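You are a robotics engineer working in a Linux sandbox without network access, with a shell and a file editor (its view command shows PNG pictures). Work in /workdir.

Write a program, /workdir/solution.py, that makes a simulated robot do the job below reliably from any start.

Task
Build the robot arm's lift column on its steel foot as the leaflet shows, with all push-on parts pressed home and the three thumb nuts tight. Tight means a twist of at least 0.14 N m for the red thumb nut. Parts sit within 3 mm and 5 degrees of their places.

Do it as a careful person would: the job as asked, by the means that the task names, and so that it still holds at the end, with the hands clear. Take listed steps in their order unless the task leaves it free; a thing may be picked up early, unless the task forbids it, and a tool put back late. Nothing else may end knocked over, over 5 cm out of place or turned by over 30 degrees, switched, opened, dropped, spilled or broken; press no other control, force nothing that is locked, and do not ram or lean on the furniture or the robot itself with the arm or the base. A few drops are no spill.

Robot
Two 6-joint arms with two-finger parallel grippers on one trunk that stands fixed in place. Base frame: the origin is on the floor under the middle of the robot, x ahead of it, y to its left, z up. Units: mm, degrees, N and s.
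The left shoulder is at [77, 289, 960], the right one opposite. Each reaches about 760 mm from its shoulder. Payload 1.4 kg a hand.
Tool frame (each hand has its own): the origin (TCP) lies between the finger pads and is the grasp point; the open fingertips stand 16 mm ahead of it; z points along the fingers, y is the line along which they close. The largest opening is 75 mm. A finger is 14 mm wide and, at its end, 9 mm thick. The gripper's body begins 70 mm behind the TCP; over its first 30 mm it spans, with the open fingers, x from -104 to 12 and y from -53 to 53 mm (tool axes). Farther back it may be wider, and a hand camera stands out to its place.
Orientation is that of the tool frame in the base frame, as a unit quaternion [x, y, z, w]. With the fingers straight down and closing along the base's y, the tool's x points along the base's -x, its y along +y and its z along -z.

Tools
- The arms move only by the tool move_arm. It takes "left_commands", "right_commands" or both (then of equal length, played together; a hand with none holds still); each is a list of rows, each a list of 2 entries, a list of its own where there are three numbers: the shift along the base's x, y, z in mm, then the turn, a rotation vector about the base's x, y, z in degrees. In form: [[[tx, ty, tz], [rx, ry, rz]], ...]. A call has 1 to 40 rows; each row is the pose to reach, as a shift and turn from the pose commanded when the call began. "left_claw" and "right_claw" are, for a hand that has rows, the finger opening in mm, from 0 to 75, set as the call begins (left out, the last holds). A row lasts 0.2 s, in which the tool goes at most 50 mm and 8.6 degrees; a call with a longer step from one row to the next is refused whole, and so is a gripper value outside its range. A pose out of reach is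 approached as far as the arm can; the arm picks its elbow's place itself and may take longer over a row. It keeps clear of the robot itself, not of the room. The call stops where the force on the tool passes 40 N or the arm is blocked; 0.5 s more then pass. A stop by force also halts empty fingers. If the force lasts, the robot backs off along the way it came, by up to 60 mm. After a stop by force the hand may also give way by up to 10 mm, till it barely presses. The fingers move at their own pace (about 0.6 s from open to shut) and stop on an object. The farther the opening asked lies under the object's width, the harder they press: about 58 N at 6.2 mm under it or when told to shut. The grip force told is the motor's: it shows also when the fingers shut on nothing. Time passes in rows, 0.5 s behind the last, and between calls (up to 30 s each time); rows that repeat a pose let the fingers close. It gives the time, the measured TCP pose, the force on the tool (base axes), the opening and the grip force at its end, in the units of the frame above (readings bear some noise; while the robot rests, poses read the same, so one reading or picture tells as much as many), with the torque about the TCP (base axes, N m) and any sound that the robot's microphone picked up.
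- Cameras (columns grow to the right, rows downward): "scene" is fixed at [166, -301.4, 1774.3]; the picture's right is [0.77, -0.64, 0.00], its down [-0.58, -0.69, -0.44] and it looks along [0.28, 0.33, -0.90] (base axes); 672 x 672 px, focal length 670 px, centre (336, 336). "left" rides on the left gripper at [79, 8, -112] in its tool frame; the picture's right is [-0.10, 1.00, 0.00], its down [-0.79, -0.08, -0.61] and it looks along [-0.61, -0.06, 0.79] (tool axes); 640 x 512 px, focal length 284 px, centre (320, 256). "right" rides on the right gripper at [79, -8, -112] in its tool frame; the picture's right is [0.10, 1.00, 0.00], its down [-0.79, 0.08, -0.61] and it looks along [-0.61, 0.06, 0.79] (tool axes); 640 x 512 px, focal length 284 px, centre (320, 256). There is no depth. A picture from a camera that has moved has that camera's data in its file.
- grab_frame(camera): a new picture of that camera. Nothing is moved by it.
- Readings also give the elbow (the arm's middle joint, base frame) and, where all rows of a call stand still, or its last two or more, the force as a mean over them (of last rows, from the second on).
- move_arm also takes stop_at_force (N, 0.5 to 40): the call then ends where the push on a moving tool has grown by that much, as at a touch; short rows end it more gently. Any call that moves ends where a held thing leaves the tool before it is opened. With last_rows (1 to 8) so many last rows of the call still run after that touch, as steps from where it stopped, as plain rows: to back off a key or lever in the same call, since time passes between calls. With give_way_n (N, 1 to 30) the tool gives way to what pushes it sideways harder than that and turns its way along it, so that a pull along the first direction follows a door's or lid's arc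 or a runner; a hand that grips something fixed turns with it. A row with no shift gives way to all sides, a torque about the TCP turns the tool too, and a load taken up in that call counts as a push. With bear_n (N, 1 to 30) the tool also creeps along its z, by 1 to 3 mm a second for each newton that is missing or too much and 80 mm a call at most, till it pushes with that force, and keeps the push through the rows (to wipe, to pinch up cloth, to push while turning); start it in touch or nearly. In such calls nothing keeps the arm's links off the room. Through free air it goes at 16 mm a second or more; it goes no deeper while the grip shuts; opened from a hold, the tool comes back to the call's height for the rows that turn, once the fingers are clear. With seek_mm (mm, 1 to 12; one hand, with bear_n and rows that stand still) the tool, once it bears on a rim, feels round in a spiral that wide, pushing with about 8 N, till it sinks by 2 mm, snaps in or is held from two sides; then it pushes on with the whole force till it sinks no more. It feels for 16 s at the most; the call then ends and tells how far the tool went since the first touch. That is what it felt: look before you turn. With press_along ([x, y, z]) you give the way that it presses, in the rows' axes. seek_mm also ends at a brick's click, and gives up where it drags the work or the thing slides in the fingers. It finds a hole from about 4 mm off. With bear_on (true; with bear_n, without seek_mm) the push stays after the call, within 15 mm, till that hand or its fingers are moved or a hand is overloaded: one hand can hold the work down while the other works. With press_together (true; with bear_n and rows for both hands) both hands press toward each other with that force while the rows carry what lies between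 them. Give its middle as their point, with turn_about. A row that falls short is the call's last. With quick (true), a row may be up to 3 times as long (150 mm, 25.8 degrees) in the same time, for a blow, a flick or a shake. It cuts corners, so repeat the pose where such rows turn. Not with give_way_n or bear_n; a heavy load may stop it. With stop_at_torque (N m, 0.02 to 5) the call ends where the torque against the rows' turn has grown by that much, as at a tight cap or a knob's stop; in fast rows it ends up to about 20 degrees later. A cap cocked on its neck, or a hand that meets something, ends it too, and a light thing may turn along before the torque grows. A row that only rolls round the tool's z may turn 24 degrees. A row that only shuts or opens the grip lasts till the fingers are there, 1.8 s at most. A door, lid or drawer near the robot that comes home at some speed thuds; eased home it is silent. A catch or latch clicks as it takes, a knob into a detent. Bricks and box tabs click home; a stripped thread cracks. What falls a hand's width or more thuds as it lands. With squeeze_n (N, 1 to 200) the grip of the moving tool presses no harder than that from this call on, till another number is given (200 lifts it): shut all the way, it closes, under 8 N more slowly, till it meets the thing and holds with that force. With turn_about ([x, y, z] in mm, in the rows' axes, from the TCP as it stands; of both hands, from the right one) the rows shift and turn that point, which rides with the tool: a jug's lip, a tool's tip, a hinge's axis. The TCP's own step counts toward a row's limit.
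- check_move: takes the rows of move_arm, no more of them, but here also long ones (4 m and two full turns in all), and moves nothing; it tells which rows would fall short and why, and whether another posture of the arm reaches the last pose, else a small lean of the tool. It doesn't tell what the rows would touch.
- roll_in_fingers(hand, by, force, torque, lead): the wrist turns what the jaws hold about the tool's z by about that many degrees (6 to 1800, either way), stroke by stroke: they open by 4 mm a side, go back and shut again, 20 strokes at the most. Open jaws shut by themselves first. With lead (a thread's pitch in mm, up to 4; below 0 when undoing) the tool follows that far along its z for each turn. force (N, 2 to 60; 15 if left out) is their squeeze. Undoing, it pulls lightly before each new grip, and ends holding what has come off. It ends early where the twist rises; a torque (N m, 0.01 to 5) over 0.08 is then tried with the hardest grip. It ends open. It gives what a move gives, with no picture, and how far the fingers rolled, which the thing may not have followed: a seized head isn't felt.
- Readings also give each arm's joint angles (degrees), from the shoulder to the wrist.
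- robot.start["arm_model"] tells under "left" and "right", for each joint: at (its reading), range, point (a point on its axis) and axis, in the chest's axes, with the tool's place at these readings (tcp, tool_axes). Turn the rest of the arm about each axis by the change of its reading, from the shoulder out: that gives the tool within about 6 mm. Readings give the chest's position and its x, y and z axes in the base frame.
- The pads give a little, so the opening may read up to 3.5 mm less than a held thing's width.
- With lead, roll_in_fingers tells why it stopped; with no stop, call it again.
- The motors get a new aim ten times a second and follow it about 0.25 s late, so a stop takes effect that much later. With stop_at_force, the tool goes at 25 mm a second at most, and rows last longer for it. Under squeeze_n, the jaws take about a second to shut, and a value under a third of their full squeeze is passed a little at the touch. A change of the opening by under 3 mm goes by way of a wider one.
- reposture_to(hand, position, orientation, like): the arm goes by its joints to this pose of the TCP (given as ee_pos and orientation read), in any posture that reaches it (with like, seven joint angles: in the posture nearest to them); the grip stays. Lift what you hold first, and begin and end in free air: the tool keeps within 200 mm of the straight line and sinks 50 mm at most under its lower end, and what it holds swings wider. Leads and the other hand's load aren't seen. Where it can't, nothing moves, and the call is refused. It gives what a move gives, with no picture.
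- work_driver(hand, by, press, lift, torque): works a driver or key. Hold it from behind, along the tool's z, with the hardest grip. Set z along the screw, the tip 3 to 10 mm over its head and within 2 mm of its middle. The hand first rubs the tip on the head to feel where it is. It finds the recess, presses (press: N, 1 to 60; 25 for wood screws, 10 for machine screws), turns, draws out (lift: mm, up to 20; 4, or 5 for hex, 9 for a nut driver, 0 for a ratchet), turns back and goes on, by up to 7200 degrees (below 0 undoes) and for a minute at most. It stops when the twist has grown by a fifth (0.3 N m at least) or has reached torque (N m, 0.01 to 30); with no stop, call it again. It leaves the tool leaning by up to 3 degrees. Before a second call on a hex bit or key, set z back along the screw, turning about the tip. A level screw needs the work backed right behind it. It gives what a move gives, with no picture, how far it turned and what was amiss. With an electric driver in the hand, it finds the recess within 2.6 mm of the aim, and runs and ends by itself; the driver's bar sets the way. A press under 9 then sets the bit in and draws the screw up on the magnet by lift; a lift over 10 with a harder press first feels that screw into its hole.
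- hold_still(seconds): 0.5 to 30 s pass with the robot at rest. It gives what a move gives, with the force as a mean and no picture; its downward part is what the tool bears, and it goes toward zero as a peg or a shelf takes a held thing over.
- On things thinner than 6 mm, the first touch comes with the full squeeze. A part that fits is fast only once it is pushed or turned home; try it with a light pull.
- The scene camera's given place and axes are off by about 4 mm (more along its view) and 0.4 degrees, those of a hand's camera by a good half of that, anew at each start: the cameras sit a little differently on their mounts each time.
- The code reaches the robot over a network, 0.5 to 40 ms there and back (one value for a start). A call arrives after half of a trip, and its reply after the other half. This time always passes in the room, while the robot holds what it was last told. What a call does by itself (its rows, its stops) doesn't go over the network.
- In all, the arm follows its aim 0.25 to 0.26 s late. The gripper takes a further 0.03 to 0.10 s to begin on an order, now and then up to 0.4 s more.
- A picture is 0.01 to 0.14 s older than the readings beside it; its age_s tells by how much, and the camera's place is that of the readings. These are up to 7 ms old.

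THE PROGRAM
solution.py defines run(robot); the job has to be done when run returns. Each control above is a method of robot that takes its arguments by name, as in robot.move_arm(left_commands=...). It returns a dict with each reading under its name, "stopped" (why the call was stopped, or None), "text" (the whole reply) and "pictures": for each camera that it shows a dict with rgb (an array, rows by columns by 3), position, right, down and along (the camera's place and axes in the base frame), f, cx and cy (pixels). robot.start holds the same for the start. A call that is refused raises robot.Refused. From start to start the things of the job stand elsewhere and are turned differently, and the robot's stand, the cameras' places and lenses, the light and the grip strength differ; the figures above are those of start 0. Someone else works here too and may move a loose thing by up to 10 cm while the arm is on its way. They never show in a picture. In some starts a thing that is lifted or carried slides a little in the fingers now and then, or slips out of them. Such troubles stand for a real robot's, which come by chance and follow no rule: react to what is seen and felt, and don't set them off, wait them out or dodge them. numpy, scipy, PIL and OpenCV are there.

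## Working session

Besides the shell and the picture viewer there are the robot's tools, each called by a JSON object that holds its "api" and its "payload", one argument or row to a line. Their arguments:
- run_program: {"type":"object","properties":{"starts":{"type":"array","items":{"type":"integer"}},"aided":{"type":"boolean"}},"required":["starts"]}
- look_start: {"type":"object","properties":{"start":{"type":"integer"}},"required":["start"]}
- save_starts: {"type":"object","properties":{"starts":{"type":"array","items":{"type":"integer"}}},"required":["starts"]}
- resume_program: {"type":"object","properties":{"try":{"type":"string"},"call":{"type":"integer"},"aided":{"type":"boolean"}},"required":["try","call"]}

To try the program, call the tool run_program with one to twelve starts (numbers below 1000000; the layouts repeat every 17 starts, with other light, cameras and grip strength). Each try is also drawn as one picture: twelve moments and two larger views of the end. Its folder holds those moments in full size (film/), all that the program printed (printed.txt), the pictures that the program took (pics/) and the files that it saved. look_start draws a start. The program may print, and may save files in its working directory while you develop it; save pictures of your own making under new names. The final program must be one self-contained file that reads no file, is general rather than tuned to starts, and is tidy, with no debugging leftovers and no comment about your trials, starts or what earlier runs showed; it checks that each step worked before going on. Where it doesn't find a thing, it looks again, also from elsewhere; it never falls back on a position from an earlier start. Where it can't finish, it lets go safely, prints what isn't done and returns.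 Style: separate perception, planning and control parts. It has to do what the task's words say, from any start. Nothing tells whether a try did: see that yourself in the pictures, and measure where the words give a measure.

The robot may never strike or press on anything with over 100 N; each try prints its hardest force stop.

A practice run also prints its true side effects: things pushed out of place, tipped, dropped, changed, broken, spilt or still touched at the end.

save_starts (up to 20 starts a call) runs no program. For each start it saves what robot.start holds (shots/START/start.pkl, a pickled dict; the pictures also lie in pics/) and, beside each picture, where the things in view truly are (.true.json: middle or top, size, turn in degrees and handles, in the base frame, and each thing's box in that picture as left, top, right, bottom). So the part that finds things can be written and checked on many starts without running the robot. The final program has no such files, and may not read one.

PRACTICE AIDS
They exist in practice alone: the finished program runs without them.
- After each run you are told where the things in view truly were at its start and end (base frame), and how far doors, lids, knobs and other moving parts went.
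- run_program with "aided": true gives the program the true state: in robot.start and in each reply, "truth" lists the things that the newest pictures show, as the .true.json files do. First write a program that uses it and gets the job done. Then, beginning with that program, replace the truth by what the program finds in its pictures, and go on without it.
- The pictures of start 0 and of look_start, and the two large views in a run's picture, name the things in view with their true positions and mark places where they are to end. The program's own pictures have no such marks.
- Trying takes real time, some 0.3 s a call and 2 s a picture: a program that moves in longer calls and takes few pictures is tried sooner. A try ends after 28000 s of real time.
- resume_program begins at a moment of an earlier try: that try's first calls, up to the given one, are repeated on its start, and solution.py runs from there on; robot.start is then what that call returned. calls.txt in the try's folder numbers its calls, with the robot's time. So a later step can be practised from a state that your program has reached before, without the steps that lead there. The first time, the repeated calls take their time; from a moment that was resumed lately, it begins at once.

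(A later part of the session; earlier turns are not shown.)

```bash
cd /workdir/dev; cat ../src/70_arm.py ../src/75_hands.py; cat dry.py
```

```text
# ======================================================================================
# Control: the arms
# ======================================================================================

class Trouble(Exception):
    """A step didn't go as planned; it may be tried again."""


class Misfit(Trouble):
    """The held part meets a rim wherever it is tried."""


class Slipped(Trouble):
    """The held part has left the hand, above this place."""

    def __init__(self, place):
        super().__init__("it slipped out of the fingers")
        self.place = place


class Failure(Exception):
    """A step can't be done."""


@dataclass
class Load:
    """What a hand holds: the thing as it lay, the grip, the thing's pose in the tool frame as it
    was gripped and as it was last seen, and its width as the jaws have found it."""
    thing: Thing
    grip: Grip
    gripped: np.ndarray
    place: np.ndarray
    width: float = 0


class Arm:
    """One arm. The robot reads and takes poses as its motors have them; this class converts
    between those and true poses by the calibrated errors."""

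    def __init__(self, robot, name):
        self.robot, self.name, self.side = robot, name, SIDES[name]
        self.errors = np.zeros(len(ARM_ERROR_SPREAD))
        self.reply = robot.start
        self.aim = self.read_pose
        self.play = 0
        self.load = None
        self.sounds = ""
        picture = robot.start["pictures"][name]
        self.read_mounts = [inv(self.read_pose) @ camera_pose(picture)]
        self.seen_mount = fit_mount(picture, self.read_mounts[0], round(self.opening))[0]

    def reading(self, what):
        return np.array(self.reply[f"{self.name}_{what}"])

    @property
    def read_pose(self):
        return pose(self.reading("ee_pos"), Rotation.from_quat(self.reading("orientation")).as_matrix())

    @property
    def opening(self):
        return float(self.reading("grip_width"))

    @property
    def pose(self):
        return self.true_pose(inverse(self.side, self.read_pose)[0], self.play, self.errors)

    @property
    def posture(self):
        return inverse(self.side, self.pose)[0]

    @property
    def eye(self):
        return (self.pose @ self.mount())[:3, 3]

    @property
    def cargo(self):
        """Points all over what the hand holds, tool frame."""
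        return None if self.load is None else apply(self.load.place, self.load.thing.kind.shape.surface)

    def mount(self, errors=None):
        return nudge(self.seen_mount, (self.errors if errors is None else errors)[..., 12:])

    def base_error(self, errors):
        base = pose(shoulder(self.side))
        return nudge(base, errors[..., 6:12]) @ inv(base)

    def true_pose(self, motors, play, errors):
        links = motors + errors[..., :6] + sag(self.side, motors) - [BASE_PLAY * play, 0, 0, 0, 0, 0]
        return self.base_error(errors) @ forward(self.side, links)

    def motors_for(self, T):
        links, slack = inverse(self.side, inv(self.base_error(self.errors)) @ T)
        motors = links - self.errors[:6] - sag(self.side, links)
        return motors, np.minimum(slack + 5, inverse(self.side, forward(self.side, motors))[1])

    def solve(self, T):
        """The postures for true poses, as the planner sees them, and the slack left at each."""
        q, slack = inverse(self.side, T)
        return q, np.minimum(slack + 1.5, self.motors_for(T)[1])

    def take(self, reply):
        """Notes the reply to a call. Tells why the call was cut short, if it was."""
        self.reply = reply
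        self.listen(reply)
        cut = reply["stopped"] or next((str(value) for key, value in reply.items() if "out of reach" in key), None)
        if cut:
            self.aim = self.read_pose
        if self.load and ("left the tool" in str(cut) or not self.grips(self.load.width, 6)):
            place, self.load = (self.pose @ self.load.place)[:3, 3], None
            tell(self, f"SLIP at {place.round()} {cut}")  #dev
            raise Slipped(place)
        return cut

    def listen(self, reply):
        self.sounds += str(reply.get("heard") or "")

    @property
    def clicked(self):
        return "snap" in self.sounds or "click" in self.sounds

    def grips(self, width, within=3.5):
        """Whether the shut jaws have something of about this width between them."""
        return abs(self.opening + 1 - width) < within and self.opening > 1.5

    def send(self, aims, claw=None, **options):
        """Runs through poses as the motors have them."""
        if claw is not None:
            options[f"{self.name}_claw"] = float(np.clip(claw, 0, OPEN))
        while len(aims):
            turns = turn_vector(aims[:40, :3, :3] @ self.aim[:3, :3].T)
            n = max(1, np.argmax(np.r_[np.linalg.norm(turns, axis=1), 180] > 165))
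            rows = np.stack([aims[:n, :3, 3] - self.aim[:3, 3], turns[:n]], 1)
            try:
                reply = self.robot.move_arm(**{f"{self.name}_commands": rows.round(3).tolist()}, **options)
            except self.robot.Refused as refusal:
                raise Trouble(f"a move was refused: {refusal}") from refusal
            self.aim, aims = aims[n - 1], aims[n:]
            cut = self.take(reply)
            if cut:
                return cut
        return None

    def run(self, poses, pace=35.0, **options):
        """Follows true poses at up to pace mm a row, easing in and out."""
        motors = self.motors_for(poses)[0]
        held = inverse(self.side, self.read_pose)[0][0] - BASE_PLAY * self.play
        for row in motors:
            if abs(row[0] - held) > 0.1:
                self.play, held = np.sign(row[0] - held), row[0]
            row[0] += BASE_PLAY * self.play
        return self.drive(motors, pace, **options)

    def drive(self, motors, pace, **options):
        """Follows angles of the motors."""
        motors = np.vstack([inverse(self.side, self.aim)[0], motors.clip(*JOINT_RANGE.T)])
        poses = forward(self.side, motors)
        shifts = np.linalg.norm(np.diff(poses[:, :3, 3], axis=0), axis=1)
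        turns = np.linalg.norm(turn_vector(poses[1:, :3, :3] @ np.swapaxes(poses[:-1, :3, :3], 1, 2)), axis=1)
        rows = np.r_[0, np.cumsum(np.maximum(shifts, 5 * turns) / pace + 1e-6)]
        n = int(rows[-1]) + 1
        marks = (np.arange(1, n + 1) if n < 3 else np.r_[np.arange(0.5, n), n]) / n * rows[-1]
        return self.send(forward(self.side, np.stack([np.interp(marks, rows, q) for q in motors.T], 1)), **options)

    def trim(self):
        """In free air, moves the noted aim toward the reading, so that the next move makes up for the sag."""
        lag = gap(self.aim, self.read_pose)
        self.aim = nudge(self.aim, lag * np.interp(np.linalg.norm(lag[:3]), (1, 4), (0.5, 1)))

    def slide(self, T, pace=12.0, **options):
        """Goes straight through free air to the true pose T."""
        cut = self.run(line(self.pose, T), pace, **options)
        self.trim()
        return cut

    def settle(self, T, within=1.0):
        """Goes to T, and makes up for what the soft joints fell short of it."""
        for _ in range(3):
            self.slide(T, 6)
            error = gap(self.pose, T)
            if np.linalg.norm(error[:3]) < within and np.linalg.norm(error[3:]) < 0.7:
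                break

    def bear(self, T, force, **options):
        """From a touch at T, pushes straight down with so many newtons."""
        motors = self.motors_for(T)[0] + [BASE_PLAY * self.play, 0, 0, 0, 0, 0]
        return self.drive(motors + overdrive(self.side, motors, (0, 0, -force)), 8, **options)

    def take_hold(self, load):
        """Shuts the jaws; tells whether the load is between them."""
        self.send(self.aim[None], 0, squeeze_n=200)
        tell(self, "shut")  #dev
        kind, width = load.thing.kind, load.grip.width
        self.load = load if self.grips(width, 3.5 if kind is kind.part else 0.2 * width + 9) else None
        load.width = self.opening + 1
        return self.load is not None

    def let_go(self, opening):
        self.load = None
        self.send(self.aim[None], opening)
        self.trim()

    def look(self):
        reply = self.robot.grab_frame(camera=self.name)
        self.listen(reply)
        picture = reply["pictures"][self.name]
        view = View(picture, camera_pose(picture))
        view.arm, view.opening, view.play, view.read_camera = self, round(self.opening), self.play, view.camera
        if len(self.read_mounts) < 8:
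            self.read_mounts.append(inv(self.read_pose) @ view.camera)
        return self.place_view(view)

    def place_view(self, view):
        """Sets a view's pose by the present calibration."""
        first = self.read_mounts[0]
        read_mount = nudge(first, np.mean([gap(first, other) for other in self.read_mounts], 0))
        view.joints = inverse(self.side, view.read_camera @ inv(read_mount))[0]
        view.set_tool(self.true_pose(view.joints, view.play, self.errors))
        return view
class Hands:
    """Both arms at the bench: moves that keep clear of what is on it, and of each other."""

    def __init__(self, arms, bench):
        self.arms, self.bench, self.ways_in = arms, bench, {}

    def partner(self, arm):
        return self.arms[arm is self.arms[0]]

    def terrain(self, arm, sweep=()):
        """What an arm has to keep clear of, with its partner as it stands and at the tool poses of sweep."""
        other = self.partner(arm)
        hand = hand_points(other.side, round(other.opening))[::3]
        hand = hand if other.load is None else np.vstack([hand, other.cargo])
        postures = inverse(other.side, np.array([other.pose, *sweep]))[0]
        return self.bench.terrain(points=arm_points(other.side, postures, hand).reshape(-1, 3))

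    def route(self, arm, T, opening, choosy=False):
        """The postures out of where the hand is, through free air, and in to T, each with a pace; or None.
        Unless choosy, the least bad way out will do where the height maps show no free one."""
        def clashes(way):
            stuck = arm_room(terrain, arm.side, way[-1], widest, arm.cargo)[0] < 0
            return 50 * stuck + (arm_room(terrain, arm.side, way, arm.opening, arm.cargo, at_work=True)[1:] < 0).sum()

        terrain, widest = self.terrain(arm), max(arm.opening, opening)
        if arm_room(terrain, arm.side, arm.solve(T)[0], opening, at_work=True)[0] < 0:
            return None
        out = way_out(terrain, arm, arm.pose, arm.opening, widest, arm.cargo)
        if clashes(out):
            if choosy:
                return None
            way_in = self.ways_in.get(arm, out[:1])
            out = min(out, np.vstack([joint_line(arm.posture, way_in[-1], 7), way_in[::-1]]), key=clashes)
        back = way_out(terrain, arm, T, opening, widest, arm.cargo)[::-1]
        between = find_path(terrain, arm, out[-1], back[0], widest, arm.cargo)
        if between is None:
            return None
        pace = np.interp(arm_room(terrain, arm.side, between, widest, arm.cargo), (9, ROOMY), (16, 30 if arm.load else 38))
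        return [(out, 18), (between, pace), (back, 16)]

    def travel(self, arm, T, opening=None, first=True):
        """Takes the tool to T, and sets the opening of an empty hand on the way. If need be, the partner makes way."""
        for _ in range(2):
            claw = None if opening is None or arm.load or abs(opening - arm.opening) < 1 else opening
            legs = self.route(arm, T, claw or arm.opening, first)
            if legs is None and first:
                with suppress(Trouble):
                    self.park(self.partner(arm), first=False)
                legs = self.route(arm, T, claw or arm.opening)
            if legs is None:
                raise Trouble("there is no free way")
            self.ways_in[arm] = legs[2][0]
            cut = self.follow(arm, legs) if claw is None else \
                self.follow(arm, legs[:1]) or self.follow(arm, legs[1:2], claw) or self.follow(arm, legs[2:])
            if not cut:
                return
            if "force" in cut or "blocked" in cut:
                break
        raise Trouble(f"the {arm.name} arm was stopped: {cut}")

    def follow(self, arm, legs, claw=None):
        """Runs through legs of a route. Tells why the arm has stopped well short of their end, if it has."""
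        poses = forward(arm.side, np.vstack([postures for postures, _ in legs]))
        if len(poses) == 1 and claw is None:
            return None
        cut = arm.run(poses, np.concatenate([np.full(len(postures), pace) for postures, pace in legs]), claw=claw)
        arm.trim()
        if cut: log("CUT", cut)  #dev
        return cut if np.linalg.norm(gap(arm.pose, poses[-1])[:3]) > 15 else None

    def park(self, arm, first=True):
        T = tool_at((265, 470 * arm.side, 1050), 39 * arm.side, 16)
        if np.linalg.norm(arm.pose[:3, 3] - T[:3, 3]) > 30:
            self.travel(arm, T, OPEN, first)

    def observe(self, arm, kind, part, sweep=(), shunned=()):
        """Brings the other arm to where it best sees a part, clear of the sweep; returns that arm, or None."""
        other = self.partner(arm)
        blockers = self.bench.blockers() + [(hand_shape(round(arm.opening), arm.side), arm.pose, 1.0)]
        T = vantage(self.terrain(other, sweep), other, kind, part, blockers, arm.eye, shunned)
        with suppress(Trouble):
            if T is not None:
                self.travel(other, T, OPEN, first=False)
                return other
        self.park(other, first=False)
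        return None
import lib,sys
from lib import *
src=open('devkit.py').read(); exec(src,lib.__dict__); from lib import *
verbose='-v' in sys.argv; notes=[]
class Fake:
    Refused=ValueError
    def __init__(s,start):
        s.start=start; s.r={k:v for k,v in start.items() if k not in('pictures','truth')}; s.r['stopped']=None; s.n=0; s.width=0; s.all=[]; s.truth=[]; s.rows=0; s.clock=0
        s.cmd={h:pose(start[h+'_ee_pos'],Rotation.from_quat(start[h+'_orientation']).as_matrix()) for h in SIDES}
    def move_arm(s,**k):
        s.n+=1
        for h in SIDES:
            if h+'_commands' in k:
                R=np.array([[[0]*3]*2]+k[h+'_commands'],float); s.rows+=len(R)+1.5
                assert np.linalg.norm(np.diff(R[:,0],axis=0),axis=1).max()<=50,'long row'
                M=turn(R[:,1]); d=turn_vector(M[1:]@M[:-1].transpose(0,2,1)); assert np.linalg.norm(d,axis=1).max()<=(25 if k.get('quick') else 8.6),'wide row'
                T=s.cmd[h]; s.cmd[h]=T=pose(T[:3,3]+R[-1,0],M[-1]@T[:3,:3])
                s.r[h+'_ee_pos']=T[:3,3]; s.r[h+'_orientation']=Rotation.from_matrix(T[:3,:3]).as_quat()
                if h+'_claw' in k: s.r[h+'_grip_width']=k[h+'_claw'] or s.width
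        return dict(s.r,stopped='torque' if 'stop_at_torque' in k else None)
def log(*a,end=''):
    if verbose: print(*map(fmt,a))
    if a[0]=='vantage' and a[1]<0.12: notes.append(f'v{a[1]:.2f}')
    if a[0]=='plan': notes.append(('' if a[1] else 'R')+f'{a[2][0]}{a[6]}'+(f' m{a[4]:.0f}' if a[4]<20 and a[1] else '')+(f' d{a[11]}' if a[11] else '')+(' SHAFT' if a[9]==4.6 else '')+(f' s{a[13]:.0f}' if a[13] else ''))
    if a[0]=='plan' and a[15]: notes.append(f'slant{a[15]}')
    if a[0]=='TROUBLE': notes.append(f'TR {a[1][8:40]} {a[2][14:]}')
lib.log=log; lib.keep=lib.tell=lambda *a:0
Insertion.sense=lambda s,h:s.arm.pose@s.load.place; Insertion.inspect=lambda s:(0,1); Insertion.off=np.array([0,0,0,0,0,2.]); Insertion.views=lambda s,h:[Fake2(s.arm.pose)]; Fake2=namedtuple('V','tool')
Arm.look=lambda s:None; Fitter.look_closely=lambda s,a,t,T,r:Fit(T,1,1,0)
ScrewOn.passes=lambda s,g:(s.swing(-s.plan.stroke,3,step=8),True)[1]
Scout.gather=Scout.follow_foot=ScrewOn.centre=lambda *a,**k:None
PushOn.press=lambda s:setattr(s.arm,'sounds','snap')
pick0=Fitter.pick
def pick(s,plan,thing): plan.arm.robot.width=plan.grip.width-1; return pick0(s,plan,thing)
Fitter.pick=pick
def setup(s):
    if isinstance(s,str):
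        d=pickle.load(open(f'../shots/0/start.pkl','rb')); R=Fake(d); S=load_state('../runs/'+s,R)[0]; H=S.hands; b=H.bench; H.ways_in=getattr(H,"ways_in",{})
        for a in H.arms: a.load=None; T=tool_at((265,470*a.side,1050),39*a.side,16); R.cmd[a.name]=a.aim=T; a.let_go(OPEN)
        for t in b.loose: t.seen=[]
        b.fixtures[0]=(LEAFLET,b.fixtures[0][1]); S.beyond=surroundings(b.mat,b.fixtures[0][1]); b.unseen=[S.beyond]
        return R,H,Fitter(H,S)
    d=pickle.load(open(f'../shots/{s}/start.pkl','rb')); R=Fake(d); arms=[Arm(R,h) for h in SIDES]
    b=truth_bench(sum((json.load(open(f'../shots/{s}/pics/000_{c}.true.json'))['things'] for c in('scene','left','right')),[]))
    rng=np.random.default_rng(s)
    for k in ORDER:
        while sum(t.kind is k for t in b.loose)<len(k.seats):
            t=Thing(k,pose((*b.foot[:2,3],TABLE))); sp=b.free_spots(t); sp=sp[(sp[:,0]>240)&(sp[:,0]<b.mat[1,0]-150)]; t.pose=pose(sp[rng.integers(len(sp))]); b.loose.append(t)
    H=Hands(arms,b); return R,H,Fitter(H,Scout(H))
if __name__=='__main__':
  lo,hi=map(int,sys.argv[1].split('-'))
  for s in [int(a) if a.isdigit() else a for a in sys.argv[2:] if a!='-v']:
    R,H,F=setup(s); b=H.bench; t0=time.process_time(); print('S',s,end=': ')
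    for i,(kind,seat) in enumerate([(k,x) for k in ORDER for x in k.seats][:hi]):
        notes.clear(); n=len(b.built)
        try:
            if i>=lo: F.fit_part(kind,seat)
        except (Trouble,Failure,AssertionError) as e:
            notes.append(f'ERR {e} @'+'>'.join(f.f_code.co_name for f,_ in traceback.walk_tb(e.__traceback__))[18:])
            frames=[f for f,_ in traceback.walk_tb(e.__traceback__)]
            for a in H.arms: a.load=None; T=tool_at((265,470*a.side,1050),39*a.side,16); R.cmd[a.name]=a.aim=T; a.let_go(OPEN)
        if len(b.built)==n:
            b.built.append((kind.shape,pose(seat))); same=[t for t in b.loose if t.kind is kind]
            if len(same)>len(kind.seats)-1-kind.seats.index(seat): b.loose.remove(same[0])
        if i>=lo: print(kind.name.split()[-1][:4],*notes,end='; ',flush=True)
    print('| calls',R.n,'t',round(R.rows*0.2),'cpu',round(time.process_time()-t0),flush=True)
```

```bash
cd /workdir/dev; awk 'NR>=1' ../runs/038_start143/calls.txt | tail -230 | cut -c1-150 | head -130; ls ../runs/038_start143/pics | grep png | tail -110 | tr '\n' ' '
```

```text
328 594.4 s move_arm
329 595.7 s move_arm
330 595.7 s grab_frame
331 597.8 s move_arm
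332 597.8 s grab_frame
333 599.0 s move_arm
334 600.5 s move_arm
335 601.8 s move_arm
336 608.2 s move_arm
337 612.3 s move_arm
338 612.4 s grab_frame
339 612.5 s grab_frame
340 614.4 s move_arm
341 615.1 s move_arm
342 615.1 s grab_frame
343 615.1 s grab_frame
344 616.9 s move_arm
345 617.6 s move_arm
346 618.4 s move_arm
347 618.4 s grab_frame
348 618.4 s grab_frame
349 620.9 s move_arm
350 624.6 s move_arm
351 625.5 s move_arm
352 626.9 s move_arm
353 626.9 s grab_frame
354 626.9 s grab_frame
355 634.2 s move_arm
356 635.3 s move_arm
357 639.4 s move_arm
358 640.2 s move_arm
359 640.2 s grab_frame
360 641.4 s move_arm
361 642.1 s move_arm
362 642.9 s move_arm
363 644.6 s move_arm
364 646.5 s move_arm
365 647.4 s move_arm
366 648.4 s move_arm
367 648.4 s grab_frame
368 649.4 s grab_frame
369 652.1 s move_arm
370 656.4 s move_arm
371 661.4 s move_arm
372 661.4 s grab_frame
373 663.5 s move_arm
374 663.5 s grab_frame
375 664.7 s move_arm
376 665.6 s move_arm
377 667.0 s move_arm
378 671.7 s move_arm
379 675.6 s move_arm
380 675.6 s grab_frame
381 675.7 s grab_frame
382 677.5 s move_arm
383 678.2 s move_arm
384 678.3 s grab_frame
385 678.3 s grab_frame
386 680.0 s move_arm
387 680.0 s grab_frame
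388 680.0 s grab_frame
389 682.6 s move_arm
390 683.5 s move_arm
391 684.8 s move_arm
392 688.2 s move_arm
393 689.5 s move_arm
394 690.8 s move_arm
395 692.4 s move_arm
396 693.7 s move_arm
397 695.2 s move_arm
398 696.8 s move_arm
399 697.7 s move_arm
400 698.6 s move_arm
401 698.6 s grab_frame
402 698.7 s grab_frame
403 700.1 s grab_frame
404 706.1 s move_arm
405 707.8 s move_arm
406 711.3 s move_arm
407 711.3 s grab_frame
408 713.3 s move_arm
409 713.3 s grab_frame
410 714.5 s move_arm
411 715.4 s move_arm
412 716.7 s move_arm
413 721.6 s move_arm
414 726.6 s move_arm
415 726.7 s grab_frame
416 726.7 s grab_frame
417 729.1 s move_arm
418 729.9 s move_arm
419 729.9 s grab_frame
420 729.9 s grab_frame
421 732.2 s move_arm
422 733.2 s move_arm
423 734.5 s move_arm
424 737.8 s move_arm
425 739.2 s move_arm
426 740.5 s move_arm
427 741.9 s move_arm
428 743.2 s move_arm
429 744.2 s move_arm
430 745.5 s move_arm
431 745.5 s grab_frame
432 745.5 s grab_frame
433 746.7 s grab_frame
434 752.8 s move_arm
435 754.5 s move_arm
436 758.4 s move_arm
437 758.4 s grab_frame
438 760.3 s move_arm
439 760.3 s grab_frame
440 761.6 s move_arm
441 762.5 s move_arm
442 763.8 s move_arm
443 765.1 s move_arm
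444 766.2 s move_arm
445 769.1 s move_arm
446 769.1 s grab_frame
447 782.6 s move_arm
448 782.7 s grab_frame
449 785.0 s move_arm
450 785.1 s grab_frame
451 797.0 s move_arm
452 797.0 s grab_frame
453 799.0 s move_arm
454 799.0 s grab_frame
455 803.6 s move_arm
456 808.1 s move_arm
457 808.1 s grab_frame
292_left.png 297_right.png 299_right.png 307_right.png 308_left.png 311_right.png 312_left.png 321_right.png 322_left.png 323_left.png 328_right.png 330_right.png 336_right.png 337_left.png 341_right.png 342_left.png 345_right.png 346_left.png 350_right.png 351_left.png 358_right.png 359_left.png 360_left.png 365_left.png 368_left.png 374_left.png 375_right.png 378_left.png 379_right.png 383_left.png 384_right.png 389_left.png 390_right.png 396_left.png 404_left.png 405_left.png 409_right.png 411_right.png 418_right.png 419_left.png 422_right.png 423_left.png 425_right.png 426_left.png 439_right.png 440_left.png 441_left.png 446_right.png 448_right.png 454_right.png 455_left.png 458_right.png 459_left.png 471_right.png 472_left.png 473_left.png 477_right.png 479_right.png 486_right.png 488_right.png 491_right.png 493_right.png 495_right.png 498_left.png 502_right.png 504_right.png 511_right.png 513_right.png 515_right.png 518_right.png 520_right.png 522_right.png 524_right.png 526_right.png 528_right.png 530_right.png 532_right.png 534_right.png 536_right.png 538_right.png 540_right.png 542_right.png 544_right.png 546_right.png 548_right.png 550_right.png 553_left.png 555_left.png 557_left.png 560_left.png 562_left.png 564_left.png 566_left.png 568_left.png 570_left.png 572_left.png 574_left.png 576_left.png 578_left.png 580_left.png 582_left.png 584_left.png 586_left.png 588_left.png 590_left.png 592_left.png 594_left.png 596_left.png 598_left.png 600_left.png 
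```

```bash
cd /workdir/dev; cat mont.py; cat near.py; python mont.py 038_start143 486 534 4 0.6; tail -120 ../runs/038_start143/calls.txt | head -60 | tr '\n' ';'
```

```text
import sys,glob,cv2,numpy as np,json,os
run=sys.argv[1]; lo,hi=int(sys.argv[2]),int(sys.argv[3]); cols=int(sys.argv[4]) if len(sys.argv)>4 else 4; sc=float(sys.argv[5]) if len(sys.argv)>5 else 0.6
fs=[f for f in sorted(glob.glob(f'../runs/{run}/pics/*.png'),key=lambda f:int(os.path.basename(f).split('_')[0])) if lo<=int(os.path.basename(f).split('_')[0])<=hi and 'scene' not in f]
ims=[]
for f in fs:
    im=cv2.resize(cv2.imread(f),None,fx=sc,fy=sc,interpolation=cv2.INTER_AREA); j=json.load(open(f[:-3]+'json'))
    cv2.putText(im,os.path.basename(f)[:-4]+' '+str([round(v) for v in j['position']]),(3,14),0,0.45,(0,255,255),1); ims.append(im)
while len(ims)%cols: ims.append(ims[0]*0)
cv2.imwrite('../tmp/a.png',np.vstack([np.hstack(ims[i:i+cols]) for i in range(0,len(ims),cols)]))
import sys,glob,numpy as np,json,os
# near.py RUN x y z lo hi n : the nearest pictures that show the point
run=sys.argv[1]; P=np.array(list(map(float,sys.argv[2:5]))); lo,hi,n=map(int,sys.argv[5:8]); out=[]
for f in glob.glob(f'../runs/{run}/pics/*_[lr]*.json'):
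    k=int(os.path.basename(f).split('_')[0]); j=json.load(open(f)); d=P-j['position']; z=d@j['along']
    if not lo<=k<=hi or z<20: continue
    u=np.array([d@j['right'],d@j['down']])/z*j['f']+[j['cx'],j['cy']]; e=j['position']; edge=max(e[0]+(152-e[0])*(e[2]-P[2])/max(e[2]-880,1),152)
    if 15<u[0]<625 and 15<u[1]<330 and P[0]>edge and k: out.append((np.linalg.norm(d),k))
print(*sorted(k for _,k in sorted(out)[:n]))
438 760.3 s move_arm;439 760.3 s grab_frame;440 761.6 s move_arm;441 762.5 s move_arm;442 763.8 s move_arm;443 765.1 s move_arm;444 766.2 s move_arm;445 769.1 s move_arm;446 769.1 s grab_frame;447 782.6 s move_arm;448 782.7 s grab_frame;449 785.0 s move_arm;450 785.1 s grab_frame;451 797.0 s move_arm;452 797.0 s grab_frame;453 799.0 s move_arm;454 799.0 s grab_frame;455 803.6 s move_arm;456 808.1 s move_arm;457 808.1 s grab_frame;458 821.9 s move_arm;459 826.4 s move_arm;460 826.4 s grab_frame;461 828.5 s move_arm;462 828.5 s grab_frame;463 829.8 s move_arm;464 830.7 s move_arm;465 832.1 s move_arm;466 833.6 s move_arm;467 835.3 s move_arm;468 838.3 s move_arm;469 838.3 s grab_frame;470 849.9 s move_arm;471 849.9 s grab_frame;472 851.9 s move_arm;473 851.9 s grab_frame;474 871.0 s move_arm;475 871.0 s grab_frame;476 872.7 s move_arm;477 872.7 s grab_frame;478 875.2 s move_arm;479 875.2 s grab_frame;480 876.4 s move_arm;481 876.4 s grab_frame;482 878.5 s move_arm;483 878.5 s grab_frame;484 880.8 s move_arm;485 880.8 s grab_frame;486 881.9 s move_arm;487 881.9 s grab_frame;488 884.5 s move_arm;489 884.5 s grab_frame;490 886.9 s move_arm;491 886.9 s grab_frame;492 888.5 s move_arm;493 888.5 s grab_frame;494 889.5 s move_arm;495 889.5 s grab_frame;496 891.1 s move_arm;497 891.1 s grab_frame;
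```

View /workdir/tmp/a.png

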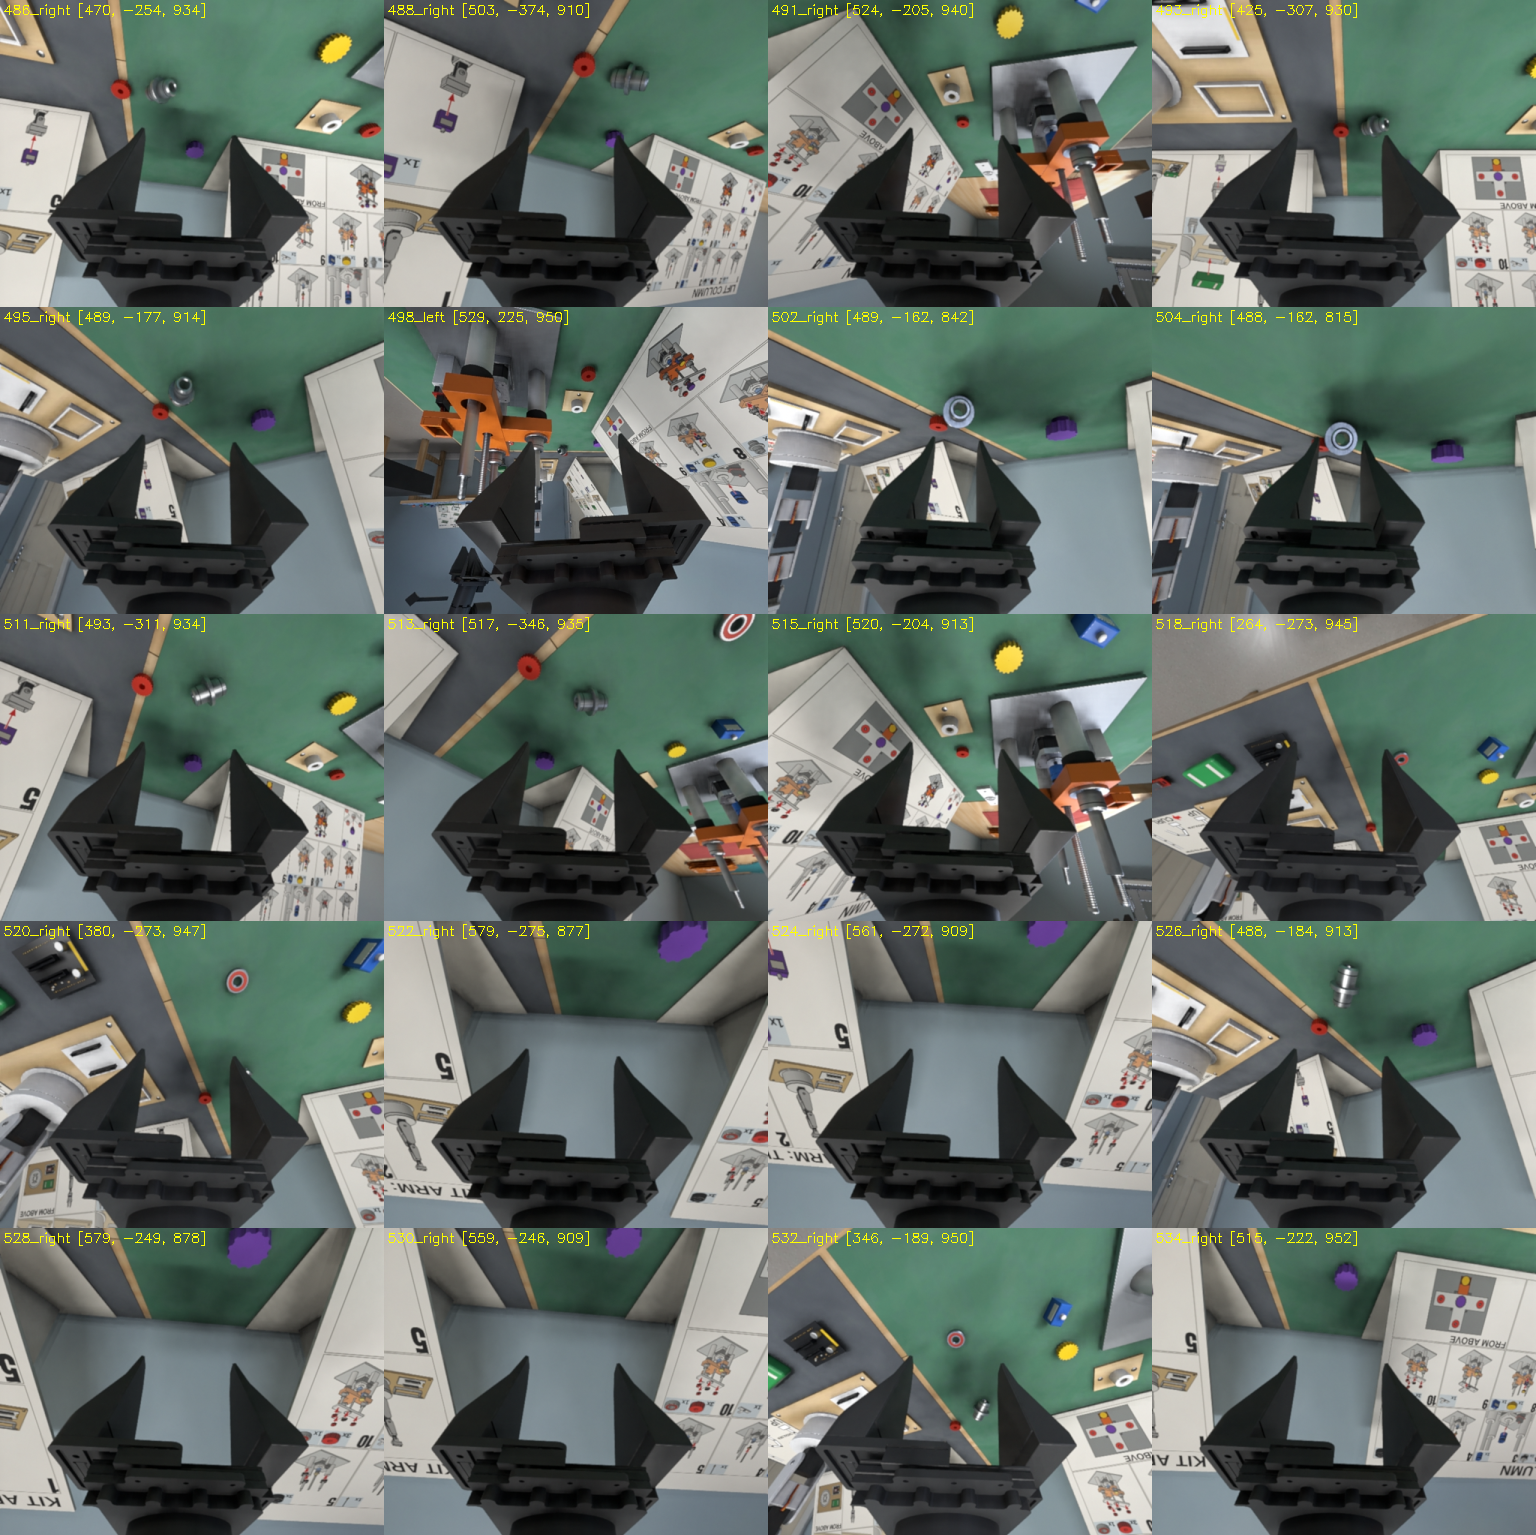

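{"api": "save_starts", "payload": {
  "starts": [143]
}}

```text
shots/143: start.pkl, pics/000_scene.true.json, pics/000_right.true.json, pics/000_left.true.json
```

```bash
cd /workdir/dev; cat ../src/40_view.py; grep -n "def truth_bench" -A28 devkit.py; grep -n "def draw" -A22 devkit.py; grep -n "def around" -A6 devkit.py;  grep -n "BASE_PLAY =" ../src/*; ls ../runs/038_start143/pics | grep png | head -60 | tr '\n' ' '
```

```text
# ======================================================================================
# Perception: pictures, and fitting shapes to their edges
# ======================================================================================

# Ranges of hue (degrees), saturation and brightness.
COLOURS = {"red": (-15, 17, 0.27, 1, 0.09, 1), "orange": (17, 36, 0.5, 1, 0.3, 1), "brass": (32, 56, 0.45, 1, 0.25, 1),
           "yellow": (38, 70, 0.32, 1, 0.42, 1), "blue": (198, 234, 0.38, 1, 0.15, 1), "purple": (245, 300, 0.28, 1, 0.2, 1),
           "black": (-30, 330, 0, 0.27, 0, 0.33), "grey": (-30, 330, 0, 0.19, 0.24, 1), "white": (-30, 330, 0, 0.2, 0.66, 1),
           "green": (100, 180, 0.17, 1, 0.08, 1)}


class View:
    """A picture with the pose of its camera. blockers are (shape, pose, growth) of what hides things."""

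    def __init__(self, picture, camera, blockers=()):
        self.rgb, self.focal = picture["rgb"], picture["f"]
        self.centre = np.array([picture["cx"], picture["cy"]]) - 0.5
        self.camera, self.blockers = camera, list(blockers)
        self.sightings = []

    def set_tool(self, tool):
        """Places a hand camera's view by the pose of its tool."""
        self.tool, self.camera = tool, tool @ self.arm.mount()
        self.blockers[:1] = [(hand_shape(self.opening), tool, 1.2)]

    @property
    @lru_cache(6)
    def smooth(self):
        return cv2.GaussianBlur(self.rgb.astype(np.float32), (0, 0), 0.6)

    @cached_property
    def edge_maps(self):
        """How clearly each pixel lies on an edge, for each of 8 directions of its normal."""
        gx, gy = cv2.Sobel(self.smooth, -1, 1, 0), cv2.Sobel(self.smooth, -1, 0, 1)
        scale = (self.smooth.mean(2) + 60) * 0.8
        slopes = [np.linalg.norm(gx * np.cos(a) + gy * np.sin(a), axis=2) / scale for a in np.arange(8) * np.pi / 8]
        return np.array([cv2.GaussianBlur(np.clip(slopes[k] - slopes[k - 4], 0, 1) * 255, (0, 0), 1.0)
                         for k in range(8)]).astype(np.uint8)

    @cached_property
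    def colours(self):
        """For each colour, how far each pixel has it."""
        hsv = cv2.cvtColor(self.smooth / 255, cv2.COLOR_RGB2HSV)
        hsv[..., 0] = (hsv[..., 0] + 30) % 360 - 30
        hsv[hsv[..., 2] < 0.09, 1] = 0
        shares = {name: cv2.GaussianBlur(cv2.inRange(hsv, limits[::2], tuple(np.add(limits[1::2], 1e-3))), (3, 3), 0.7)
                  for name, limits in COLOURS.items()}
        return shares | {f"not {name}": 255 - shares[name] for name in ("green", "red")}

    @cached_property
    def clear(self):
        """255 where the hand itself isn't in the picture."""
        mask = np.full(self.rgb.shape[:2], 255, np.uint8)
        for hull in finger_hulls(self.opening) + [PALM]:
            cv2.fillConvexPoly(mask, cv2.convexHull(self.project(hull, self.tool).astype(np.int32)), 0)
        return cv2.erode(mask, np.ones((9, 9)))

    def fade(self):
        """Frees the memory of the picture; the sightings stay."""
        for name in ("rgb", "edge_maps", "colours", "clear"):
            self.__dict__.pop(name, None)

    def coarseness(self, T):
        """About how many mm a pixel covers of something that lies at T."""
        sight = self.camera[:3, 3] - T[:3, 3]
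        distance = np.linalg.norm(sight)
        return distance / self.focal / np.sqrt(max(sight[2] / distance, 0.05))

    def project(self, points, T=np.eye(4)):
        seen = apply(inv(self.camera) @ T, points)
        return seen[..., :2] / seen[..., 2:].clip(1) * self.focal + self.centre

    def inside(self, pixels):
        return ((pixels > 3) & (pixels < np.array(self.rgb.shape[1::-1]) - 4)).all(-1)

    def lookup(self, image, pixels, *channel):
        u, v = np.moveaxis(np.round(pixels).astype(int), -1, 0)
        return image[(*channel, v.clip(0, self.rgb.shape[0] - 1), u.clip(0, self.rgb.shape[1] - 1))]

    def shows(self, points, others=()):
        """Which of these base-frame points are in the picture and hidden by nothing."""
        eye = self.camera[:3, 3]
        seen = self.inside(self.project(points)) & ((points - eye) @ self.camera[:3, 2] > 20)
        rays = points - eye
        lengths = np.linalg.norm(rays, axis=1)
        for shape, T, grow in [*self.blockers, *others]:
            middle, radius = shape.ball
            middle = T[:3, :3] @ middle + T[:3, 3] - eye
            along = np.minimum(rays @ middle / lengths, lengths)
            near = seen & (middle @ middle - 2 * along * (rays @ middle) / lengths + along ** 2 < radius ** 2)
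            if near.any():
                seen[near] = ~shape.hides((eye - T[:3, 3]) @ T[:3, :3], (points[near] - T[:3, 3]) @ T[:3, :3], grow)
        return seen

    def outline(self, bodies, T, others=()):
        """The visible edges of bodies, given as (shape, pose in T): their points in T's frame,
        their pixels and their normals in the picture."""
        points, tangents = [], []
        for shape, local in bodies:
            p, t = shape.edges(apply(inv(T @ local), [self.camera[:3, 3]])[0])
            points.append(apply(local, p))
            tangents.append(t @ local[:3, :3].T)
        points, tangents = np.vstack(points), np.vstack(tangents)
        seen = self.shows(apply(T, points), [(shape, T @ local, -0.12) for shape, local in bodies] + list(others))
        pixels = self.project(points[seen], T)
        along = self.project(points[seen] + 0.1 * tangents[seen], T) - pixels
        along /= np.linalg.norm(along, axis=1)[:, None] + 1e-12
        return points[seen], pixels, along[:, ::-1] * [1, -1]

    def edges_near(self, pixels, normals, reach):
        """For each pixel, how far along its normal the likeliest edge lies, and how clear that is."""
        if not len(pixels):
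            return np.zeros(0), np.zeros(0)
        steps = np.arange(-reach - 1, reach + 1.01, 0.5)
        places = pixels[:, None] + steps[:, None] * normals[:, None]
        along = normals[:, None, ::-1] * [1, -1]
        colours = sum(cv2.remap(self.smooth, (places + k * along).astype(np.float32), None, cv2.INTER_LINEAR,
                                borderMode=cv2.BORDER_REPLICATE) for k in (-1, 0, 1)) / 3
        slope = 100 * np.linalg.norm(colours[:, 2:] - colours[:, :-2], axis=2) / (colours[:, 1:-1].mean(2) + 60)
        peak = (slope[:, 1:-1] >= slope[:, :-2]) & (slope[:, 1:-1] > slope[:, 2:])
        merit = peak * np.sqrt(slope[:, 1:-1]) * np.exp(-0.5 * (steps[2:-2] / (0.7 * reach)) ** 2)
        best, rows = merit.argmax(1), np.arange(len(pixels))
        before, at, after = (slope[rows, best + k] for k in range(3))
        offset = steps[best + 2] + 0.25 * (before - after) / np.minimum(before - 2 * at + after, -1e-6)
        clearness = (merit.max(1) > 0) * np.clip((at - 2.2) / 7, 0, 1)
        return np.where(clearness > 0, offset, 0), clearness

    def leverage(self, T, points, normals):
        """Pixels that each edge point moves along its normal for each nudge of T."""
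        local = inv(self.camera) @ T
        seen = apply(local, points)
        pull = self.focal / seen[:, 2:] * np.c_[normals, -(normals * seen[:, :2]).sum(1) / seen[:, 2]]
        pull = pull @ local[:3, :3]
        return np.c_[pull, np.radians(np.cross(points, pull))]


# quality: the share of the expected edges that were found; information: inverse covariance of a nudge.
Fit = namedtuple("Fit", "pose quality edges information")
EDGE_NOISE = 0.8


def alone(shape):
    return [(shape, np.eye(4))]


def fit(views, bodies, start, spread, prior=None, others=(), reaches=(4, 3, 3, 2, 2, 1.5), pivot=np.eye(4), near=1e4):
    """The pose near start at which the edges of bodies best match the views, given that it lies
    within about spread (a nudge at pivot) of prior. Edges within near of the pivot count most."""
    T, prior = start @ pivot, (start if prior is None else prior) @ pivot
    bodies = [(shape, inv(pivot) @ local) for shape, local in bodies]
    stiffness = np.diag(1 / np.asarray(spread, float) ** 2)
    for reach in reaches:
        rows = []
        for view in views:
            points, pixels, normals = view.outline(bodies, T, others)
            rows.append(np.c_[view.leverage(T, points, normals), *view.edges_near(pixels, normals, reach),
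                              1 + (points ** 2).sum(1) / near ** 2])
        rows = np.vstack(rows)
        J, (offset, clearness, remoteness) = rows[:, :6], rows[:, 6:].T
        step, drift = np.zeros(6), gap(T, prior)
        for _ in range(4):
            weight = clearness / (1 + ((offset - J @ step) / (0.3 * reach)) ** 2) / EDGE_NOISE ** 2 / remoteness
            information = J.T @ (weight[:, None] * J)
            step = np.linalg.solve(information + stiffness, J.T @ (weight * offset) + stiffness @ drift)
        T = nudge(T, step)
    found = (clearness * (abs(offset - J @ step) < 0.8)).sum()
    return Fit(T @ inv(pivot), found / max(len(rows), 20), len(rows), information)


def edge_scores(view, bodies, T, guesses, others=(), most=250):
    """How well the outline that bodies have at T matches the picture at each of the guessed poses."""
    points, _, normals = view.outline(bodies, T, others)
    if len(points) < 8:
        return np.zeros(len(guesses))
    thin = slice(None, None, len(points) // most + 1)
    channel = np.round(np.arctan2(normals[thin, 1], normals[thin, 0]) * 8 / np.pi).astype(int) % 8
    return view.lookup(view.edge_maps, view.project(points[thin], guesses), channel).mean(1) / 255


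def camera_pose(picture):
    U, _, V = np.linalg.svd(np.stack([picture["right"], picture["down"], picture["along"]], 1))
    return pose(picture["position"], U @ V)


def swing_search(view, bodies, T, angle, others=()):
    """T swung about the camera, by up to angle, to where its outline matches best."""
    steps = np.arange(-angle, angle + 0.01, 0.4)
    guesses = view.camera @ pose(R=turn(grid(steps, steps, steps[len(steps) // 2 % 3::3]))) @ inv(view.camera) @ T
    return guesses[edge_scores(view, bodies, T, guesses, others, 150).argmax()]


def fit_mount(picture, mount, opening):
    """The true pose of a hand's camera in the tool frame, from the outline of the open fingers."""
    view, hand = View(picture, np.eye(4)), hand_shape(opening)
    points = apply(inv(mount), hand.points)
    outline = Shape(hulls=[PALM - [0, 0, 1000]])
    outline.points, outline.tangents = points, hand.tangents @ mount[:3, :3]
    result = fit([view], alone(outline), np.eye(4), [1.5, 1.5, 3, 0.15, 0.15, 0.15], reaches=(9, 8, 6, 4, 4, 3, 2, 1.5))
    return mount @ inv(result.pose), result.quality
32:def truth_bench(truth,b=None):
33-    tr={t['name']:t for t in truth}; b=b or Bench(); b.stand=Thing(STAND,truth_pose(tr['column foot'],-5)); b.built=alone(FOOT); sp=tr['threaded spindle']['centre']
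34-    b.unseen=[(LEAF,pose([sp[0]+66,sp[1]+60,TABLE])),(CUP,pose([sp[0],sp[1],TABLE])),(Shape(prisms=[box(0,900,-790,sp[1]-400,0,235)]),pose([0,0,TABLE]))]
35-    truth_add(b,truth); b.mat=np.array([[-290,-269],[250,379]])+sp[:2]; return b
36-import io
37-class Pk(pickle.Pickler):
38-    def persistent_id(s,o):
39-        if isinstance(o,Spy): return ('robot',)
40-        if isinstance(o,type) and o.__module__==Spy.__module__: return ('class',o.__name__)
41-        if isinstance(o,Kind): return ('kind',o.name)
42-        if isinstance(o,Shape):
43-            for k in KINDS.values():
44-                if k.shape is o: return ('shape',k.name)
45-            if o is FOOT: return ('foot',)
46-def save_state(path,obj):
47-    with open(path,'wb') as f: Pk(f).dump(obj)
48-def load_state(path,robot=None):
49-    class U(pickle.Unpickler):
50-        def persistent_load(s,p): return globals()[p[1]] if p[0]=='class' else robot if p[0]=='robot' else FOOT if p[0]=='foot' else KINDS[p[1]] if p[0]=='kind' else KINDS[p[1]].shape
51-    return U(open(path,'rb')).load()
52-def freeze(v):
53-    return dict(rgb=v.rgb,f=v.focal,centre=v.centre,camera=v.camera,tool=v.tool,opening=v.opening,side=v.arm.side)
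54-def thaw(d):
55-    v=View(dict(rgb=d['rgb'],f=d['f'],cx=d['centre'][0]+.5,cy=d['centre'][1]+.5),d['camera'],[(hand_shape(d['opening']),d['tool'],1.2)]); v.tool=d['tool']; v.side=d['side']; v.opening=d['opening']; return v
56-def report(b,T,stand,every=False):
57-    G=stand.pose@inv(b.foot); out=[]; tr=[(x.kind,G@x.pose) for x in b.loose]; ds=[]
58-    for t in T:
59-        d=[(np.linalg.norm(P[:2,3]-t.pose[:2,3]),wrap(yaw_of(P)-yaw_of(t.pose),360/max(k.symmetry,1))*bool(k.symmetry)) for k,P in tr if k is t.kind]
60-        d=min(d) if d else (-1,0); other=[k.name[:6] for k,P in tr if k is not t.kind and np.linalg.norm(P[:2,3]-t.pose[:2,3])<15]
14:def draw(view,items,scale=3,crop=None,color=(255,0,255)):
15-    x0,y0,x1,y1=crop or (0,0,view.rgb.shape[1],view.rgb.shape[0])
16-    im=cv2.resize(view.rgb[y0:y1,x0:x1],None,fx=scale,fy=scale,interpolation=cv2.INTER_CUBIC)
17-    for i,(sh,T) in enumerate(items):
18-        _,uv,_=view.outline(alone(sh),T,[(a,b,0) for a,b in items[:i]+items[i+1:]])
19-        for u in uv: cv2.circle(im,(int(round(((u[0]-x0+.5)*scale-.5)*8)),int(round(((u[1]-y0+.5)*scale-.5)*8))),5,color if i==0 else (0,255,255),-1,cv2.LINE_AA,3)
20-    return im
21-def around(view,p,half):
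22-    u=np.round(view.project(np.array([p],float))[0]).astype(int); h,w=view.rgb.shape[:2]
23-    x=int(np.clip(u[0]-half,0,w-2*half)); y=int(np.clip(u[1]-half,0,h-2*half)); return (x,y,x+2*half,y+2*half)
24-NAMES={'stepper motor':(MOTOR,3.5),'orange carriage':(CARRIAGE,-7),'white top plate':(PLATE,-29),'blue micro servo':(SERVO,0),'limit switch module':(SWITCH,0),'red-sealed ball bearing':(BEARING,0),
25- 'black bump stop':(STOP,0),'blue shaft coupler':(COUPLER,0),'yellow pinion':(PINION,0),'flanged rod bearing':(BUSH,0),'threaded spindle':(SPINDLE,0),'purple hand wheel':(WHEEL,0),'red thumb nut':(NUT,0)}
26-KINDS={k.name:k for k in [STAND]+ORDER+[f for k in ORDER for f in k.fallen]}
27-def truth_add(b,truth):
28-    for t in truth:
29-        if t['name'] in NAMES:
30-            k,oy=NAMES[t['name']]; T=raised(truth_pose(t,oy),4*(k is SPINDLE))
31-            if t['foot_top_z'][0]<750 and np.linalg.norm(T[:2,3]-b.foot[:2,3])>70 and not any(x.kind is k and np.linalg.norm(x.pose[:2,3]-T[:2,3])<10 for x in b.loose): b.loose.append(Thing(k,T))
32-def truth_bench(truth,b=None):
33-    tr={t['name']:t for t in truth}; b=b or Bench(); b.stand=Thing(STAND,truth_pose(tr['column foot'],-5)); b.built=alone(FOOT); sp=tr['threaded spindle']['centre']
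34-    b.unseen=[(LEAF,pose([sp[0]+66,sp[1]+60,TABLE])),(CUP,pose([sp[0],sp[1],TABLE])),(Shape(prisms=[box(0,900,-790,sp[1]-400,0,235)]),pose([0,0,TABLE]))]
35-    truth_add(b,truth); b.mat=np.array([[-290,-269],[250,379]])+sp[:2]; return b
36-import io
21:def around(view,p,half):
22-    u=np.round(view.project(np.array([p],float))[0]).astype(int); h,w=view.rgb.shape[:2]
23-    x=int(np.clip(u[0]-half,0,w-2*half)); y=int(np.clip(u[1]-half,0,h-2*half)); return (x,y,x+2*half,y+2*half)
24-NAMES={'stepper motor':(MOTOR,3.5),'orange carriage':(CARRIAGE,-7),'white top plate':(PLATE,-29),'blue micro servo':(SERVO,0),'limit switch module':(SWITCH,0),'red-sealed ball bearing':(BEARING,0),
25- 'black bump stop':(STOP,0),'blue shaft coupler':(COUPLER,0),'yellow pinion':(PINION,0),'flanged rod bearing':(BUSH,0),'threaded spindle':(SPINDLE,0),'purple hand wheel':(WHEEL,0),'red thumb nut':(NUT,0)}
26-KINDS={k.name:k for k in [STAND]+ORDER+[f for k in ORDER for f in k.fallen]}
27-def truth_add(b,truth):
../src/20_robot.py:13:BASE_PLAY = 0.12
000_left.png 000_right.png 000_scene.png 004_left.png 006_left.png 008_left.png 011_left.png 013_left.png 017_right.png 020_right.png 022_right.png 024_right.png 027_right.png 030_right.png 032_right.png 036_left.png 039_left.png 043_right.png 046_right.png 050_left.png 054_right.png 057_right.png 059_right.png 061_right.png 063_right.png 065_right.png 067_right.png 069_right.png 072_right.png 074_right.png 076_right.png 078_right.png 080_right.png 082_right.png 085_right.png 089_left.png 091_left.png 093_left.png 095_left.png 097_left.png 099_left.png 102_left.png 104_left.png 106_left.png 108_left.png 110_left.png 112_left.png 115_left.png 117_left.png 130_right.png 132_right.png 139_right.png 140_left.png 142_right.png 143_left.png 150_right.png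 151_left.png 152_left.png 158_right.png 160_right.png 
```

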